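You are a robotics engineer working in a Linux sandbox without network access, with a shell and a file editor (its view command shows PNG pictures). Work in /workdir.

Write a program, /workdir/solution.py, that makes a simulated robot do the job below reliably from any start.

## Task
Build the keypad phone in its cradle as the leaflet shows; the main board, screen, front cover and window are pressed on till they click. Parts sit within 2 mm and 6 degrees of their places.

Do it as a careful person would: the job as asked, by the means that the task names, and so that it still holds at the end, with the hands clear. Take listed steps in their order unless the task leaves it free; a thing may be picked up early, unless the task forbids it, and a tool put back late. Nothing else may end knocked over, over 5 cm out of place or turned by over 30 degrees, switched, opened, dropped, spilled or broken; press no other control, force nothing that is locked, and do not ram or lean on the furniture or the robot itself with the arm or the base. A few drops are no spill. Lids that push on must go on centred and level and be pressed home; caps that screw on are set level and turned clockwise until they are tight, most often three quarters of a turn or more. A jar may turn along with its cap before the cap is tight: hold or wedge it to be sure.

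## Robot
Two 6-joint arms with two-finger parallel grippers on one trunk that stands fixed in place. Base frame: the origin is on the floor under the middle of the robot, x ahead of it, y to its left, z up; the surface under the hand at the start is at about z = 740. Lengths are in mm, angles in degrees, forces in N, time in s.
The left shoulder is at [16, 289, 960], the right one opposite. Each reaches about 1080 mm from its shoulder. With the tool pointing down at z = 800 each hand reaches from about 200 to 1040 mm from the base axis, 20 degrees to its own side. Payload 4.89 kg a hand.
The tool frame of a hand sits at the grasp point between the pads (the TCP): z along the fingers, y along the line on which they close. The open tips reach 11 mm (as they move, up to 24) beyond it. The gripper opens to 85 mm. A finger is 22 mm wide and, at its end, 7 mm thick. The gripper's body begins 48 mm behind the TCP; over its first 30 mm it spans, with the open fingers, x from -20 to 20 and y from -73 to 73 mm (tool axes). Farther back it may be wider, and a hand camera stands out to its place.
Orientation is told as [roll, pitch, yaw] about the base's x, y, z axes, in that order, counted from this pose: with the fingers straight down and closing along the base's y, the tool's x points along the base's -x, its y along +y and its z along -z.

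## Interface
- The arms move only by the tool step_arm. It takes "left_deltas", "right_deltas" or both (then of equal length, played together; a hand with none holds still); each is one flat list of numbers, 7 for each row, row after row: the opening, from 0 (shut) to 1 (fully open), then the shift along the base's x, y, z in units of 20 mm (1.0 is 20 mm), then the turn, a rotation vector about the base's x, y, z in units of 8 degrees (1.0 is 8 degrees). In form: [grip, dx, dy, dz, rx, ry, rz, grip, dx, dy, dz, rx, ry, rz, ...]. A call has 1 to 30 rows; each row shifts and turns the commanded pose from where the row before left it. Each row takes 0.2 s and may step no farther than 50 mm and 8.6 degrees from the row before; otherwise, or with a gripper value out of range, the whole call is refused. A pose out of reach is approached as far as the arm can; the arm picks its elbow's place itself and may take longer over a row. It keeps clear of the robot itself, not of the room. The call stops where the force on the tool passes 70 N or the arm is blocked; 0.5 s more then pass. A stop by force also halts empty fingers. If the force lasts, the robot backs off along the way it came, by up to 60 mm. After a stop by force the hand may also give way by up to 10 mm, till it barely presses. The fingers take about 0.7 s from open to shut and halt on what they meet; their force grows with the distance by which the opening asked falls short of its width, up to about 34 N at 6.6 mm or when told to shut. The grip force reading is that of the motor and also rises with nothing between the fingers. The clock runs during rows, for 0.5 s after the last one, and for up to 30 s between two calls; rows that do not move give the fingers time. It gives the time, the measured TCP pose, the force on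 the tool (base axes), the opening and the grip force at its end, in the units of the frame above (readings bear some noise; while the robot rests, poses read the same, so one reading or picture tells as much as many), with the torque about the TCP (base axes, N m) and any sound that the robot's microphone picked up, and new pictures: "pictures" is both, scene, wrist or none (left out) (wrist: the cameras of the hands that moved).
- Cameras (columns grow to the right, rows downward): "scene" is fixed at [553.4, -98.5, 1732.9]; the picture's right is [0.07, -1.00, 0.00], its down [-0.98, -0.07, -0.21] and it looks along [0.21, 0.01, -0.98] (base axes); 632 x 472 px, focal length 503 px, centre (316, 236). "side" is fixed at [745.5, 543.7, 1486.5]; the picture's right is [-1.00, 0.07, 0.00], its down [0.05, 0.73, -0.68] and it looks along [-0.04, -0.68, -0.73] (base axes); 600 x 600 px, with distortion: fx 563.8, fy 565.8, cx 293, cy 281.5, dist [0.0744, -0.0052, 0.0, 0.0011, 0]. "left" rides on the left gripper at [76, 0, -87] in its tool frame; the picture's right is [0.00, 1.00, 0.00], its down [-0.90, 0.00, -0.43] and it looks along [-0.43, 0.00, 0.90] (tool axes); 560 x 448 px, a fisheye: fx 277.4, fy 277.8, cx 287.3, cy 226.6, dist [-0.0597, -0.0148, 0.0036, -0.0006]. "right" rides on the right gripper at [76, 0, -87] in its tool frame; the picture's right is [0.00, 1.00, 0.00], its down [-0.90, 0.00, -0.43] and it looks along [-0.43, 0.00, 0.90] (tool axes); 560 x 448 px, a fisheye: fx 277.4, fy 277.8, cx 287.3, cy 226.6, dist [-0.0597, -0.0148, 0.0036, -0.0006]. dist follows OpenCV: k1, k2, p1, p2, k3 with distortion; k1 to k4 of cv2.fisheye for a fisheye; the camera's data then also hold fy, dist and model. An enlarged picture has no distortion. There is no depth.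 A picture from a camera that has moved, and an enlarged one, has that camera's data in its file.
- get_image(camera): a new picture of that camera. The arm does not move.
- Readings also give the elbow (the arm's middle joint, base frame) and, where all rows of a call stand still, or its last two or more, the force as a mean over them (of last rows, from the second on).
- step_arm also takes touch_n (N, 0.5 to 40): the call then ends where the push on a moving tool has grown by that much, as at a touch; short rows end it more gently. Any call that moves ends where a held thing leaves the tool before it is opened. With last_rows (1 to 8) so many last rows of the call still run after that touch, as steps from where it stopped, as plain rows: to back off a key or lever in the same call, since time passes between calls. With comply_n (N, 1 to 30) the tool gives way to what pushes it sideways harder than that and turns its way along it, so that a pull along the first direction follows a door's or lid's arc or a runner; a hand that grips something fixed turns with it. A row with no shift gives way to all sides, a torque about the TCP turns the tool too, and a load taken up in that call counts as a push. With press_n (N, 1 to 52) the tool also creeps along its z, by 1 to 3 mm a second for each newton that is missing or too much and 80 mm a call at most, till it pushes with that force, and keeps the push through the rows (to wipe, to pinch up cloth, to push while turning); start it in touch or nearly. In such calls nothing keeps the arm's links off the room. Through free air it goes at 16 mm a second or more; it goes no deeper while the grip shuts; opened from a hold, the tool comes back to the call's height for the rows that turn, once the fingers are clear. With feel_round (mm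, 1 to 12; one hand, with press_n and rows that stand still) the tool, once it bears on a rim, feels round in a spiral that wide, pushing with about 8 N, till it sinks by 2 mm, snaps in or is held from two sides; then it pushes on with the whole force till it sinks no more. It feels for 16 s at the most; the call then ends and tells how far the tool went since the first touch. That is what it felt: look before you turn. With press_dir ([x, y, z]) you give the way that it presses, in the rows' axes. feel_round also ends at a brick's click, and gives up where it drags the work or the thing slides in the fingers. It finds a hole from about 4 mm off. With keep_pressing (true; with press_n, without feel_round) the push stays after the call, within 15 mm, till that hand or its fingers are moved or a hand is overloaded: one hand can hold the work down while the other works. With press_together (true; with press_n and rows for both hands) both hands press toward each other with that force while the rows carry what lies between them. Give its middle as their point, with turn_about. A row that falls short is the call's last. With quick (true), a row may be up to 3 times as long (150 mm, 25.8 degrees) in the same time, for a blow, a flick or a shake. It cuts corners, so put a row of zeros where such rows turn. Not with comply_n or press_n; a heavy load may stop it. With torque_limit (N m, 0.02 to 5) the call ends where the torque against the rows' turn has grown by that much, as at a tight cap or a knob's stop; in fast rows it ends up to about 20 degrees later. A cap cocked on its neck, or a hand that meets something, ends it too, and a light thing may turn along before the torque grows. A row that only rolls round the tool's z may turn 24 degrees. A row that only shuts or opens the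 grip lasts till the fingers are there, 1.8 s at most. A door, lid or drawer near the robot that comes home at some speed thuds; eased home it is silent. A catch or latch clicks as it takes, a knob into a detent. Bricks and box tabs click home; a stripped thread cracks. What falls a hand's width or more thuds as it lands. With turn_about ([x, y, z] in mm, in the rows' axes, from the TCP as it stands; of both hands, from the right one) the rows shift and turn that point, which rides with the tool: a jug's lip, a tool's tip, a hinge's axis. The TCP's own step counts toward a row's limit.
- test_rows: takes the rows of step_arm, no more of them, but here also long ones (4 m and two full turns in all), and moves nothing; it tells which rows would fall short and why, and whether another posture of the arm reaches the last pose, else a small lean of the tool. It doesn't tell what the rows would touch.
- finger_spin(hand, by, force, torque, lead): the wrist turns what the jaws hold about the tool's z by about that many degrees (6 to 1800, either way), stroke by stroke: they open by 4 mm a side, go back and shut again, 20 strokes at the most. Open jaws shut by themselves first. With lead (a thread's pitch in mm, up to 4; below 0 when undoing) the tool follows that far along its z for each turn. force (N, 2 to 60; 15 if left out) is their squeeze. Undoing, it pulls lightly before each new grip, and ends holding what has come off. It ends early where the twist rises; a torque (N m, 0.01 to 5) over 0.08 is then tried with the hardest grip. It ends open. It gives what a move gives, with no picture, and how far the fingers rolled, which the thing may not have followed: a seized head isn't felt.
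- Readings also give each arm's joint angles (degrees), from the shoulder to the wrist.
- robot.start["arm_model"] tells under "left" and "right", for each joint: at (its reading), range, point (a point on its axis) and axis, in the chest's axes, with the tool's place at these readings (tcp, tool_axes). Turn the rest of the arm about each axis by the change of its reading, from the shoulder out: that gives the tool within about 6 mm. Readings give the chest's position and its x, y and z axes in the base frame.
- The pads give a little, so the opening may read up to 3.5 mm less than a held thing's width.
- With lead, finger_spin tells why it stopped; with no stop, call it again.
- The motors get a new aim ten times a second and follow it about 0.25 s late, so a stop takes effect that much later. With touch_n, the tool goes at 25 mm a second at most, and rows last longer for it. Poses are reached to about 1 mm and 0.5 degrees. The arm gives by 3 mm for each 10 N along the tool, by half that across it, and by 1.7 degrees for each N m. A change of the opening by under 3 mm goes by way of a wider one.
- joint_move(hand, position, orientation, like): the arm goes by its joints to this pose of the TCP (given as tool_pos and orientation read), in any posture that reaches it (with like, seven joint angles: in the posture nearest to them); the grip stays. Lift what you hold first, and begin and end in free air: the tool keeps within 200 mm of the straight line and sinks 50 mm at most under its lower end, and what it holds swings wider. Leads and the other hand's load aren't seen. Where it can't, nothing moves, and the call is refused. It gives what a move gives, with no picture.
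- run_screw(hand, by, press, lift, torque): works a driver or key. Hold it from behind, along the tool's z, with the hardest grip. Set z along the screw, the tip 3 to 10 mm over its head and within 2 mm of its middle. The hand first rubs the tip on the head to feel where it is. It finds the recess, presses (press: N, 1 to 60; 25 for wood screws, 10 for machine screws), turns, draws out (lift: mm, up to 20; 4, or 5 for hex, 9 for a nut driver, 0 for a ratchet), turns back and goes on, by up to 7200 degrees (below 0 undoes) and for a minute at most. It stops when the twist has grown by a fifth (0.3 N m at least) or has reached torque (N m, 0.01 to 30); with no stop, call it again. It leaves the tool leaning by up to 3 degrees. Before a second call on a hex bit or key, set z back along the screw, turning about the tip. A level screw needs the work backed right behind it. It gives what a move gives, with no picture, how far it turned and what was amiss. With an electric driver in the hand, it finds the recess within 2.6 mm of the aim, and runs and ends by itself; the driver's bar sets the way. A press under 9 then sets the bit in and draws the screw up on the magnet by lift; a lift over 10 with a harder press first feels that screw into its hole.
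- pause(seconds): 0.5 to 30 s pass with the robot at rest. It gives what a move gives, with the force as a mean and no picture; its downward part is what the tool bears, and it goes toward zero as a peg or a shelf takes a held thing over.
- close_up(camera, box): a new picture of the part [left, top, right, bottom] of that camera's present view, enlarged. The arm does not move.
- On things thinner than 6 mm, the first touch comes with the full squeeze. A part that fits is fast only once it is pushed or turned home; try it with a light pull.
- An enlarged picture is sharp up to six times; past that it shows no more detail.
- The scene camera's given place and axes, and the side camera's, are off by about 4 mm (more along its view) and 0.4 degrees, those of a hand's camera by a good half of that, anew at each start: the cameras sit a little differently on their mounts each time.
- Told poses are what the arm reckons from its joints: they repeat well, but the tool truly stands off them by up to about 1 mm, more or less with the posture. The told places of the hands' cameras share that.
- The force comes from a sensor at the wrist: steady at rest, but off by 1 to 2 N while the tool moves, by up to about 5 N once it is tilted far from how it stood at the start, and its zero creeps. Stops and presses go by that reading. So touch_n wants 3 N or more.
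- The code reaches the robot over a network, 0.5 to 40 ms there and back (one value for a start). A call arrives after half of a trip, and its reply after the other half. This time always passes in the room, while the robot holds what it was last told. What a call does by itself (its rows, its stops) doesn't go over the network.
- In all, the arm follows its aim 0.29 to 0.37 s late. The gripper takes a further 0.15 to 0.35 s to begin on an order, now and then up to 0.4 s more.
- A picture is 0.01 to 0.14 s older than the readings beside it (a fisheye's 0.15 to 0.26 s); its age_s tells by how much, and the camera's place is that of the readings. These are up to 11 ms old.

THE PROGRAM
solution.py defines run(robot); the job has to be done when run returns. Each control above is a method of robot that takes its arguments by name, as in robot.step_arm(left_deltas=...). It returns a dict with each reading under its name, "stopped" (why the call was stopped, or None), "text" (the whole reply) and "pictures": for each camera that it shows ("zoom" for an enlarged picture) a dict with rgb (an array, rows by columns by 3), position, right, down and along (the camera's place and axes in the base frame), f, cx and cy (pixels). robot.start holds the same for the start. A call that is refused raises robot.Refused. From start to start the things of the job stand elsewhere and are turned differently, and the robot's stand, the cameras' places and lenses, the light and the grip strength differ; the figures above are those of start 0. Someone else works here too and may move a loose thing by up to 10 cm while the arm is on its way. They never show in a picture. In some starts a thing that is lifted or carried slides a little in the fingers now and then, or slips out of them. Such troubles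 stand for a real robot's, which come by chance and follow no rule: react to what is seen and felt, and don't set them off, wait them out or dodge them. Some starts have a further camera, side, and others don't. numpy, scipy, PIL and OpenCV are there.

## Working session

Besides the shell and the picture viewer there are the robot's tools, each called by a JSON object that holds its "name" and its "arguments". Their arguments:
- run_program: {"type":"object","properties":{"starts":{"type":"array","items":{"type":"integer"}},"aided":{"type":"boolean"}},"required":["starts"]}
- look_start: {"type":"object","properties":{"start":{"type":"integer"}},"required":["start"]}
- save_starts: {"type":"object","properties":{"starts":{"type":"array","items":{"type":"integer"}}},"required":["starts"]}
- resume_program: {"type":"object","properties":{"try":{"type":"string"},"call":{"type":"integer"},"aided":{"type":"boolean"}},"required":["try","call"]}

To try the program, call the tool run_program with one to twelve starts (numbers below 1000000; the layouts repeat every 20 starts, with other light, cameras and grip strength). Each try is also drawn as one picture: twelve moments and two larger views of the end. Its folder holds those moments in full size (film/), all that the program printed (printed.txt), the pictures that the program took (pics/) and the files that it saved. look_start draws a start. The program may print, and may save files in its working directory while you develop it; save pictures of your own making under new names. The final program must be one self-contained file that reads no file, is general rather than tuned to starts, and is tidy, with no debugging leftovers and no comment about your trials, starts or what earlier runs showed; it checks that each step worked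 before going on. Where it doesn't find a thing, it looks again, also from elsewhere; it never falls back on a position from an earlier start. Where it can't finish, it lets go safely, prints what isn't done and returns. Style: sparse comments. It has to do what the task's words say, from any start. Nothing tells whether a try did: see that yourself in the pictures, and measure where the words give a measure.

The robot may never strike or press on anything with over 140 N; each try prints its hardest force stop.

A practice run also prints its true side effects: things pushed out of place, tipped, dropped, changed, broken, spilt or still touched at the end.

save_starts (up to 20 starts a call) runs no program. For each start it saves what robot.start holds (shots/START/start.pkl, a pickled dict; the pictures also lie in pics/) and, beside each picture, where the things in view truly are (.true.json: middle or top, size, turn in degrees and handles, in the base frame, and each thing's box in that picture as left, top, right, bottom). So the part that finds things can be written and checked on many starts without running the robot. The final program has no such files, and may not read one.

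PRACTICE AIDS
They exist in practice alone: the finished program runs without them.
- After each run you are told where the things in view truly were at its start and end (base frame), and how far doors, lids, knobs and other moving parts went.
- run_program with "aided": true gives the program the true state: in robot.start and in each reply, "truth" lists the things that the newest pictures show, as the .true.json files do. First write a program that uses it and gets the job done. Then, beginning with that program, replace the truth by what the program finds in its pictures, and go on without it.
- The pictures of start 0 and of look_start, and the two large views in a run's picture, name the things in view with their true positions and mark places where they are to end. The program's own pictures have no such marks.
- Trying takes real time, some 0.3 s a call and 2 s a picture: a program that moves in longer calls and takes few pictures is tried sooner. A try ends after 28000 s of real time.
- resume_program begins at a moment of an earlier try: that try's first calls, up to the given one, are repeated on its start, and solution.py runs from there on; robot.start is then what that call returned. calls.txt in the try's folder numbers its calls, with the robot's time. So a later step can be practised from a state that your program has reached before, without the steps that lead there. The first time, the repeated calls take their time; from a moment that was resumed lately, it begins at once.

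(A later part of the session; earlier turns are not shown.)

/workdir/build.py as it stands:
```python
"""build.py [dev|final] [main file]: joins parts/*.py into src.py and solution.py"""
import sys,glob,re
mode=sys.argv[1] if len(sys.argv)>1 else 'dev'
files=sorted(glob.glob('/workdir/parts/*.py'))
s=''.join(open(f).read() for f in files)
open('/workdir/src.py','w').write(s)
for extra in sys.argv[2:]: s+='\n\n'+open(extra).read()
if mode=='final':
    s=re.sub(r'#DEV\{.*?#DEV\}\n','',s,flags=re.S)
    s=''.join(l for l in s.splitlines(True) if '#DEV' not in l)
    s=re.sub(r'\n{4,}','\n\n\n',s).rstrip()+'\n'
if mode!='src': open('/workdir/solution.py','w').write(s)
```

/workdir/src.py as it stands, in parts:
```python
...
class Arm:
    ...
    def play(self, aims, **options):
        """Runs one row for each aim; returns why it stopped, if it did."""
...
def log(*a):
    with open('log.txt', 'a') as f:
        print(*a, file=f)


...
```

```bash
cd /workdir && python3 -c "
import pickle
for r in ('005_start0','006_start3'):
    M=pickle.load(open(f'runs/{r}/meta.pkl','rb')); print([(i,m['tag']) for i,m in enumerate(M)][:70] if r[2]=='5' else len(M))
"; grep -il touch runs/*/solution.py; ls runs/007_start3; head -c 2500 runs/007_start3/printed.txt
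```

```text
[(0, 'cradle'), (1, 'cradle'), (2, 'cradle'), (3, 'cradle'), (4, 'cradle'), (5, 'cradle'), (6, 'cradle'), (7, 'cradle'), (8, 'cradle'), (9, 'cradle'), (10, 'cradle'), (11, 'cradle'), (12, 'cradle'), (13, 'cradle'), (14, 'shell'), (15, 'shell'), (16, 'shell'), (17, 'shell'), (18, 'shell'), (19, 'shell'), (20, 'shell'), (21, 'shell'), (22, 'shell'), (23, 'shell'), (24, 'shell'), (25, 'shell'), (26, 'shell'), (27, 'shell'), (28, 'shell'), (29, 'shell'), (30, 'shell'), (31, 'shell'), (32, 'shell'), (33, 'shell'), (34, 'shell'), (35, 'shell'), (36, 'shell'), (37, 'shell'), (38, 'board'), (39, 'board'), (40, 'board'), (41, 'board'), (42, 'board'), (43, 'board'), (44, 'board'), (45, 'board'), (46, 'board'), (47, 'board'), (48, 'board'), (49, 'board'), (50, 'board'), (51, 'board'), (52, 'board'), (53, 'board'), (54, 'battery'), (55, 'speaker'), (56, 'motor'), (57, 'camera'), (58, 'torch'), (59, 'earpiece'), (60, 'mic'), (61, 'battery'), (62, 'speaker'), (63, 'motor'), (64, 'camera'), (65, 'torch'), (66, 'earpiece'), (67, 'mic'), (68, 'battery'), (69, 'speaker')]
108
runs/004_start0/solution.py
runs/007_start3/solution.py
runs/008_start0/solution.py
runs/008_start1/solution.py
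runs/008_start2/solution.py
runs/008_start3/solution.py
runs/008_start4/solution.py
runs/008_start5/solution.py
runs/008_start6/solution.py
runs/008_start7/solution.py
runs/008_start8/solution.py
runs/008_start9/solution.py
runs/009_start9/solution.py
runs/010_start9/solution.py
runs/011_start3/solution.py
runs/012_start9/solution.py
runs/013_start9/solution.py
runs/014_start3/solution.py
calls.txt
film
film.png
pics
printed.txt
solution.py
[0 0 0] (0, 0, 0) 0 moved-cmd [0.1 0.2 0.1] [-0.1  0.   0. ] abs [599.8 149.7 799.4] 0.8
[0 0 0] (0, 0, 0) 0 moved-cmd [0. 0. 0.] [0. 0. 0.] abs [599.8 149.7 799.4] 0.8
[0 0 0] (0, 0, 0) 0 moved-cmd [0. 0. 0.] [0. 0. 0.] abs [599.8 149.7 799.4] 0.8
[0.1 0.  0. ] (0, 0, 0) 0 moved-cmd [-0.1  0.   0. ] [0. 0. 0.] abs [599.8 149.7 799.4] 0.8
[0.1 0.  0. ] (0, 0, 0) 0 moved-cmd [-0.1  0.   0. ] [0. 0. 0.] abs [599.8 149.7 799.4] 0.7
[0.1 0.  0. ] (0, 0, 0) 0 moved-cmd [-0.1  0.   0. ] [0. 0. 0.] abs [599.8 149.7 799.4] 0.8
[0.1 0.  0. ] (0, 0, 0) 0 moved-cmd [-0.1  0.   0. ] [0. 0. 0.] abs [599.8 149.7 799.4] 0.8
[0.1 0.  0. ] (0, 0, 0) 0 moved-cmd [-0.1  0.   0. ] [0. 0. 0.] abs [599.8 149.7 799.4] 0.8
[-0.3  0.   0. ] (0, 0, 0) 0 moved-cmd [0.3 0.  0.1] [0. 0. 0.] abs [599.8 149.7 799.5] 0.8
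[-0.3  0.   0. ] (0, 0, 0) 0 moved-cmd [ 0.3  0.  -0.1] [0. 0. 0.] abs [599.8 149.7 799.4] 0.8
[-0.3  0.   0. ] (0, 0, 0) 0 moved-cmd [0.3 0.  0. ] [0. 0. 0.] abs [599.8 149.7 799.4] 0.7
[-0.3  0.   0. ] (0, 0, 0) 0 moved-cmd [-0.6  0.1  0.2] [0. 0. 0.] abs [598.9 149.8 799.6] 0.8
[0.  0.3 0. ] (0, 0, 0) 0 moved-cmd [ 0.  -0.3  0. ] [0. 0. 0.] abs [598.9 149.8 799.6] 0.8
[0.  0.3 0. ] (0, 0, 0) 0 moved-cmd [ 0.  -0.3  0. ] [0. 0. 0.] abs [598.9 149.8 799.6] 0.8
[0.  0.3 0. ] (0, 0, 0) 0 moved-cmd [ 0.1  0.6 -0.1] [0. 0. 0.] abs [599.  150.7 799.5] 0.8
[0.  0.3 0. ] (0, 0, 0) 0 moved-cmd [ 0.  -0.3  0. ] [0. 0. 0.] abs [599.  150.7 799.5] 0.7
[ 0.   0.  -0.3] (0, 0, 0) 0 moved-cmd [0.  0.  0.3] [0. 0. 0.] abs [599.  150.7 799.5] 0.8
[ 0.   0.  -0.3] (0, 0, 0) 0 moved-cmd [0.  0.  0.3] [0. 0. 0.] abs [599.  150.7 799.5] 0.8
[ 0.   0.  -0.3] (0, 0, 0) 0 moved-cmd [0.  0.  0.3] [0. 0. 0.] abs [599.  150.7 799.5] 0.8
[ 0.   0.  -0.3] (0, 0, 0) 0 moved-cmd [ 0.1  0.  -0.8] [0. 0. 0.] abs [599.1 150.7 798.4] 0.8
[0 0 1] (0, 0, 0) 0 moved-cmd [-0.1  0.   0.1] [0. 0. 0.] abs [599.  150.7 799.5] 0.7
[0 0 1] (0, 0, 0) 0 moved-cmd [-0.1  0.1 -0.1] [0. 0. 0.] abs [598.9 150.8 800.4] 0.8
[0 0 1] (0, 0, 0) 0 moved-cmd [ 0.1 -0.1  0.1] [0. 0. 0.] abs [599.  150.7 801.5] 0.8
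[ 0  0 -5] (0, 0, 0) 1 moved-cmd [0.1 0.  0.5] [0. 0. 0.] abs [599.1 150.7 797. ] 1.0
[ 0  0 -5] (0, 0, 0) 1 moved-cmd [ 0.  -0.1 -0.5] [0. 0. 0.] abs [599.1 150.6 791.5] 1.0
[ 0  0 -5] (0, 0, 0) 1 moved-cmd [-0.1  0.   0.6] [0. 0. 0.] abs [599.  150.6 787.1] 0.9
[0 0 5] (0, 0, 0) 3 moved-cmd [ 0.   0.1 -0.5] [0. 0. 0.] abs [599.  150.7 791.6] 1.4
[0 0 5] (0, 0, 0) 3 moved-cmd [-0.1 -0.2  0.3] [0. 0. 0.] abs [598.9 1
```

```bash
cd /workdir && grep TEST runs/014_start3/log.txt | cut -c1-150; grep -v picture runs/014_start3/log.txt | tail -22 | cut -c1-150; grep -i -A3 touch runs/004_start0/solution.py | head -40; tail -30 runs/004_start0/printed.txt | cut -c1-300
```

```text
TEST d (6, 0, 0) (4, 0, 0) 0 want [-0.42 -0.02  0.  ] got [-0.41  0.12  0.18] err [0.   0.15 0.18]
TEST d (6, 0, 0) (0, 4, 0) 0 want [ 0.02 -0.42  0.  ] got [-0.2  -0.27 -0.06] err [-0.23  0.14 -0.06]
TEST d (6, 0, 0) (-3, 0, 0) 0 want [0.31 0.02 0.  ] got [-0.22 -0.35 -0.09] err [-0.53 -0.37 -0.09]
TEST d (6, 0, 0) (3, -3, 0) 0 want [-0.33  0.3   0.  ] got [-0.56  0.46  0.18] err [-0.23  0.17  0.18]
TEST d (6, 0, 0) (-2, -1, 0) 0 want [0.2  0.12 0.  ] got [ 0.34 -0.05  0.16] err [ 0.13 -0.17  0.16]
TEST d (0, 4, 0) (6, 0, 0) 0 want [ 0.   -0.01 -0.42] got [-0.28 -0.46 -0.63] err [-0.28 -0.45 -0.21]
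TEST d (0, 4, 0) (-6, 0, 0) 0 want [0.   0.01 0.42] got [-0.31 -1.46  0.01] err [-0.31 -1.47 -0.41]
TEST d (0, 4, 0) (3, 0, 0) 0 want [ 0.   -0.01 -0.21] got [ 0.28  0.24 -0.39] err [ 0.28  0.24 -0.18]
TEST d (0, 0, 4) (0, 0, 6) 0 want [ 0.42  0.   -0.01] got [-0.07  0.01  0.16] err [-0.49  0.01  0.18]
TEST d (0, 4, 0) (0, 0, 6) 0 want [ 0.    0.42 -0.01] got [-0.07  0.84 -0.1 ] err [-0.07  0.42 -0.09]
TEST d (0, 0, 0) (4, 0, 0) 0 want [0. 0. 0.] got [-0.09 -0.14 -0.06] err [-0.09 -0.14 -0.06]
TEST d (0, 0, 0) (0, 4, 0) 0 want [0. 0. 0.] got [-0.05 -0.06  0.23] err [-0.05 -0.06  0.23]
TEST d (6, 0, 0) (4, 0, 0) 1 want [-0.42 -0.02  0.  ] got [ 0.04 -0.14 -0.18] err [ 0.46 -0.12 -0.18]
TEST d (6, 0, 0) (0, 4, 0) 1 want [ 0.02 -0.42  0.  ] got [ 0.1  -0.12 -0.17] err [ 0.08  0.3  -0.17]
TEST d (6, 0, 0) (-3, 0, 0) 1 want [0.31 0.02 0.  ] got [-0.02  0.19  0.16] err [-0.33  0.17  0.16]
TEST d (6, 0, 0) (3, -3, 0) 1 want [-0.33  0.3   0.  ] got [-0.11 -0.04 -0.12] err [ 0.22 -0.34 -0.12]
TEST d (6, 0, 0) (-2, -1, 0) 1 want [0.2  0.12 0.  ] got [ 0.13 -0.18  0.24] err [-0.07 -0.29  0.24]
TEST d (0, 4, 0) (6, 0, 0) 1 want [ 0.   -0.01 -0.42] got [ 0.   -0.3   0.13] err [ 0.   -0.28  0.55]
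TEST d (0, 4, 0) (-6, 0, 0) 1 want [0.   0.01 0.42] got [ 0.24 -0.76  0.23] err [ 0.24 -0.78 -0.18]
TEST d (0, 4, 0) (3, 0, 0) 1 want [ 0.   -0.01 -0.21] got [-0.13  0.63 -0.12] err [-0.13  0.64  0.09]
TEST d (0, 0, 4) (0, 0, 6) 1 want [ 0.42  0.   -0.01] got [ 0.07 -0.    0.1 ] err [-0.35 -0.    0.12]
TEST d (0, 4, 0) (0, 0, 6) 1 want [ 0.    0.42 -0.01] got [-0.16  0.11  0.38] err [-0.16 -0.31  0.39]
TEST d (0, 0, 0) (4, 0, 0) 1 want [0. 0. 0.] got [0.12 0.   0.07] err [0.12 0.   0.07]
TEST d (0, 0, 0) (0, 4, 0) 1 want [0. 0. 0.] got [-0.06  0.06 -0.08] err [-0.06  0.06 -0.08]
TEST z 4 1 [-0.02  0.01  4.44]
TEST z 4 -1 [ 0.12 -0.1  -3.7 ]
TEST z 2 2 [-0.23 -0.04  3.73]
TEST z 2 -2 [ 0.01  0.05 -4.36]
TEST z 1 4 [-0.15 -0.03  3.55]
TEST z 1 -4 [ 0.05 -0.01 -4.32]
TEST z 8 0.5 [-0.1  -0.08  3.23]
TEST z 8 -0.5 [ 0.09 -0.14 -3.25]
TEST z 6 1 [-0.11  0.01  5.53]
TEST z 6 -1 [ 0.09 -0.11 -5.84]
      l t=52.3 n=8 aim [690.8  68.4 820.1  90.    0.    0. ] err [0.  0.  0.1 0.  0.  0.1] F [-0.8  0.1  0.1] o=85.0 w=85.3 g=0.1   
TEST d (0, 0, 0) (0, 4, 0) 1 want [0. 0. 0.] got [-0.06  0.06 -0.08] err [-0.06  0.06 -0.08]
      l t=54.0 n=5 aim [690.8  68.4 824.2  90.    0.    0. ] err [0.2 0.  0.2 0.  0.  0.1] F [ 0.  -0.3 -0.2] o=85.0 w=85.3 g=0.0   
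TEST z 4 1 [-0.02  0.01  4.44]
      l t=55.6 n=5 aim [691.   68.4 820.4  90.    0.    0. ] err [0.  0.  0.6 0.  0.  0.1] F [ 0.2 -0.1 -0.1] o=85.0 w=85.3 g=0.0   
TEST z 4 -1 [ 0.12 -0.1  -3.7 ]
      l t=56.9 n=3 aim [691.   68.4 825.   90.    0.    0. ] err [-0.3 -0.1 -0.4  0.   0.   0.1] F [-0.3 -0.3 -0.6] o=85.0 w=85.3 g=0.0   
TEST z 2 2 [-0.23 -0.04  3.73]
      l t=58.1 n=3 aim [690.7  68.3 820.6  90.    0.    0. ] err [ 0.2  0.  -0.6  0.   0.   0.1] F [-0.3 -0.2  0. ] o=85.0 w=85.3 g=0.1   
TEST z 2 -2 [ 0.01  0.05 -4.36]
      l t=59.1 n=2 aim [690.9  68.3 824.   90.    0.    0. ] err [-0.2 -0.1  0.   0.   0.   0.1] F [-0.2 -0.2 -0.4] o=85.0 w=85.3 g=0.1   
TEST z 1 4 [-0.15 -0.03  3.55]
      l t=60.2 n=2 aim [690.7  68.2 820.   90.    0.    0. ] err [-0.1  0.2 -0.6  0.   0.   0.1] F [-0.5 -0.2  0.1] o=85.0 w=85.3 g=0.0   
TEST z 1 -4 [ 0.05 -0.01 -4.32]
      l t=62.6 n=9 aim [690.6  68.4 823.4  90.    0.    0. ] err [-0.1  0.   0.1  0.   0.   0.1] F [0.5 0.  0.1] o=85.0 w=85.3 g=0.1   
TEST z 8 0.5 [-0.1  -0.08  3.23]
      l t=65.0 n=9 aim [690.5  68.4 819.5  90.    0.    0. ] err [ 0.2 -0.3  0.   0.   0.   0.1] F [-0.1  0.1  0. ] o=85.0 w=85.3 g=0.0   
TEST z 8 -0.5 [ 0.09 -0.14 -3.25]
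      l t=67.1 n=7 aim [690.7  68.1 825.5  90.    0.    0. ] err [-0.2 -0.1 -0.7  0.   0.   0.1] F [-0.7  0.4 -0.4] o=85.0 w=85.3 g=0.0   
TEST z 6 1 [-0.11  0.01  5.53]
      l t=69.1 n=7 aim [690.5  68.  818.8  90.    0.    0. ] err [0.2 0.  0.5 0.  0.  0.1] F [-0.3  0.3  0.5] o=85.0 w=85.3 g=0.1   
TEST z 6 -1 [ 0.09 -0.11 -5.84]
        L.move([600,30,735],(0,0,0),step=2,touch_n=4)
        print(L.d['text'][:600])
        L.rows([[g,0,0,0,0,0,0]]*3); print(L.p,L.o,L.f)
        L.move([600,30,800],(0,0,0))
right_grip_width: 85.1
right_grasp_force: 0.1
right_joint angles: [-9.2, -1.5, 0.0, 102.5, 101.0, 90.1, -9.2]
right_elbow: [50.0, -410.9, 1385.0]
left joints allow a t
[599.3  29.5 760.8] [0.2 0.1 0. ] [-0.2  0.5  0.4]
left t 34.8 aim [600  30 800] (0, 0, 0) err [ 0.7  0.1 -0.4] [-0.4  0.   0. ] F [ 0.3  0.  -0.3] w 50.9 None
left t 36.6 aim [600  30 800] (0, 0, 0) err [-0.6 -0.2  0.4] [0.1 0.1 0. ] F [ 0.2 -0.1 -0.5] w 84.7 None
left t 37.4 aim [600  30 770] (0, 0, 0) err [ 0.5 -0.1  0.2] [0.2 0.1 0. ] F [0.1 0.  0. ] w 84.7 None
left t 40.4 aim [600  30 735] (0, 0, 0) err [ 0.5  0.  15.9] [0.1 0.1 0. ] F [0.1 0.  0.9] w 84.7 stopped in row 12 (left hand): the force on the tool changed by as much as was asked; the commanded pose now lies on the row's line, as far along as the tool got
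t: 40.4
left_tool_pos: [600.5, 30.0, 750.9]
left_orientation: [0.1, 0.1, 0.0]
left_force: [0.1, 0.0, 0.9]
left_wrist_torque: [0.0, -0.01, 0.02]
left_grip_width: 84.7
left_grasp_force: 0.2
left_joint angles: [24.2, 41.8, 0.0, 94.6, 136.3, 90.0, 24.3]
left_elbow: [314.9, 297.0, 1276.9]
right_tool_pos: [549.2, -363.3, 1068.4]
right_orientation: [-0.1, 0.0, 0.0]
right_force: [0.5, -0.6, -0.2]
right_wrist_torque: [0.09, 0.06, 0.01]
right_grip_width: 85.1
right_grasp_force: 0.0
right_joint angles: [-9.2, -1.5, 0.0, 102.5, 101.0, 90.1, -9.2]
right_elbow: [50.0, -410.9, 1385.0]
left joints allow a tur
[600.5  29.9 750.9] [0.1 0.1 0.1] [0.2 0.2 0.8]
left t 42.6 aim [600  30 800] (0, 0, 0) err [0.2 0.1 0.3] [ 0.1 -0.4  0. ] F [ 0.   0.  -0.8] w 84.7 None
```

```bash
cd /workdir && cat > x_move.py <<'E'
def run(robot):
    L=Arm(robot,'left'); L.aim=np.round(L.aim,1); rng=np.random.default_rng(1)
    def go(aims,**k): L.play([np.round(a,1) for a in aims],**k)
    def line(a,b,n): return list(np.linspace(a,b,n+1)[1:])
    home=np.array([693,70,820,90,0,0.]); go(line(L.aim,home,16)+[home]*2)
    for name,d,rest,n in (('a',2,1,1),('b',2,0,3),('c',3,1,3),('d',1.5,0,1),('e',1,0,1),('f',4,2,2),('g',6,0,4)):
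        for ax in (0,1,2):
            out=[]
            for k in range(8):
                e=np.zeros(6); e[ax]=d*rng.uniform(.8,1.3)*(1 if ax==2 else rng.choice([-1,1]))
                go([home+e]*(1+rest)+line(home+e,home,n)+[home]); out.append((L.measured-home)[:3])
            out=np.array(out); log('TEST',name,ax,out[:,ax],'others step sd',np.diff(out,axis=0).std(0))
E
python3 build.py dev x_move.py
```

```text
(no output)
```

{"name": "run_program", "arguments": {"starts": [3]}}

```text
start 3: the program ran to its end; ended at 261 s after 169 calls; force stops 0; side effects: none; picture: runs/015_start3/film.png
truly, at the start (base frame, mm): back shell middle [584.0, 42.0, 745.0], turned -39.0 degrees; slim battery middle [723.0, 245.0, 754.0], turned -97.0 degrees; round loudspeaker middle [669.0, 290.0, 754.0], turned -97.0 degrees; vibration motor middle [664.0, 252.0, 754.0], turned -97.0 degrees; square camera middle [659.0, 212.0, 754.0], turned -97.0 degrees; torch lamp middle [619.0, 296.0, 754.0], turned -97.0 degrees; earpiece middle [614.0, 258.0, 753.0], turned -97.0 degrees; microphone middle [609.0, 218.0, 753.0], turned -97.0 degrees; number keypad middle [668.0, -177.0, 754.0], turned -106.0 degrees; call keypad middle [719.0, -273.0, 754.0], turned -106.0 degrees; main board middle [552.0, 266.0, 752.0], turned -97.0 degrees; small screen middle [738.0, -206.0, 753.0], turned -106.0 degrees; front cover middle [579.0, -189.0, 749.0], turned -106.0 degrees; screen window middle [649.0, -243.0, 752.0], turned -106.0 degrees; fascia parts board middle [649.0, -209.0, 745.0], turned -106.0 degrees; charge display middle [655.0, 435.0, 754.0], turned -90.0 degrees
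truly, at the end (base frame, mm): back shell middle [584.0, 42.0, 745.0], turned -39.0 degrees; slim battery middle [723.0, 245.0, 754.0], turned -97.0 degrees; round loudspeaker middle [669.0, 290.0, 754.0], turned -97.0 degrees; vibration motor middle [664.0, 252.0, 754.0], turned -97.0 degrees; square camera middle [659.0, 212.0, 754.0], turned -97.0 degrees; torch lamp middle [619.0, 296.0, 754.0], turned -97.0 degrees; earpiece middle [614.0, 258.0, 753.0], turned -97.0 degrees; microphone middle [609.0, 218.0, 753.0], turned -97.0 degrees; number keypad middle [668.0, -177.0, 754.0], turned -106.0 degrees; call keypad middle [719.0, -273.0, 754.0], turned -106.0 degrees; main board middle [552.0, 266.0, 752.0], turned -97.0 degrees; small screen middle [738.0, -206.0, 753.0], turned -106.0 degrees; front cover middle [579.0, -189.0, 749.0], turned -106.0 degrees; screen window middle [649.0, -243.0, 752.0], turned -106.0 degrees; small parts board middle [636.0, 255.0, 745.0], turned -97.0 degrees; fascia parts board middle [649.0, -209.0, 745.0], turned -106.0 degrees
```

```bash
cd /workdir && grep TEST runs/015*/log.txt | cut -c1-150
```

```text
TEST a 0 [ 0.3 -0.1  0.   0.  -0.1 -0.2  0.4  0.2] others step sd [0.29 0.39 0.13]
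TEST a 1 [ 0.   0.   0.1  0.3  0.1  0.  -0.2 -0.3] others step sd [0.09 0.14 0.08]
TEST a 2 [-0.4 -0.4 -0.4 -0.4 -0.2  0.   0.1  0.1] others step sd [0.05 0.03 0.09]
TEST b 0 [-0.6  0.2 -0.1 -0.2 -0.1 -0.1 -0.2 -0.2] others step sd [0.32 0.37 0.07]
TEST b 1 [-0.1  0.  -0.3 -0.1 -0.2  0.   0.2 -0.1] others step sd [0.08 0.21 0.06]
TEST b 2 [-0.2 -0.1 -0.3 -0.1  0.1  0.1  0.3  0.3] others step sd [0.05 0.05 0.14]
TEST c 0 [-0.2 -0.3 -0.2  0.4 -0.6 -0.2 -0.1  0.2] others step sd [0.48 0.48 0.12]
TEST c 1 [ 0.2  0.4 -0.3 -0.3  0.   0.   0.1  0.1] others step sd [0.06 0.3  0.05]
TEST c 2 [-0.2 -0.4 -0.4 -0.3  0.5 -0.3 -0.6 -0.5] others step sd [0.09 0.05 0.45]
TEST d 0 [ 0.   0.3  0.7  0.7 -0.3 -0.3 -0.3 -0.4] others step sd [0.42 0.39 0.12]
TEST d 1 [ 0.2 -0.3 -0.4 -0.3 -0.4  0.5 -0.8 -0.4] others step sd [0.16 0.64 0.17]
TEST d 2 [ 0.3  0.1  0.  -0.1 -0.2 -0.2 -0.3 -0.3] others step sd [0.03 0.05 0.06]
TEST e 0 [-0.5 -0.5 -0.5  0.4  0.4  0.4  0.4  0.4] others step sd [0.31 0.03 0.03]
TEST e 1 [-0.5 -0.5  0.4  0.4  0.4  0.4 -0.5  0.6] others step sd [0.27 0.62 0.1 ]
TEST e 2 [-0.1 -0.2 -0.2 -0.4 -0.4 -0.3 -0.3 -0.4] others step sd [0.37 0.05 0.09]
TEST f 0 [ 0.2 -0.2 -0.2  0.   0.2  0.1  0.2  0.3] others step sd [0.2  0.06 0.05]
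TEST f 1 [ 0.1  0.   0.  -0.3  0.  -0.4 -0.7 -0.5] others step sd [0.36 0.25 0.16]
TEST f 2 [-0.4 -0.1  0.   0.   0.   0.1 -0.4  0.4] others step sd [0.07 0.49 0.36]
TEST g 0 [-0.2  0.  -0.2 -0.2 -0.3  0.2  0.4 -0.1] others step sd [0.3  0.45 0.18]
TEST g 1 [ 0.   0.1  0.1  0.3 -0.2  0.4 -0.1  0.1] others step sd [0.21 0.37 0.09]
TEST g 2 [-0.5  0.  -0.2  0.3  0.   0.1 -0.1  0. ] others step sd [0.27 0.07 0.31]
```

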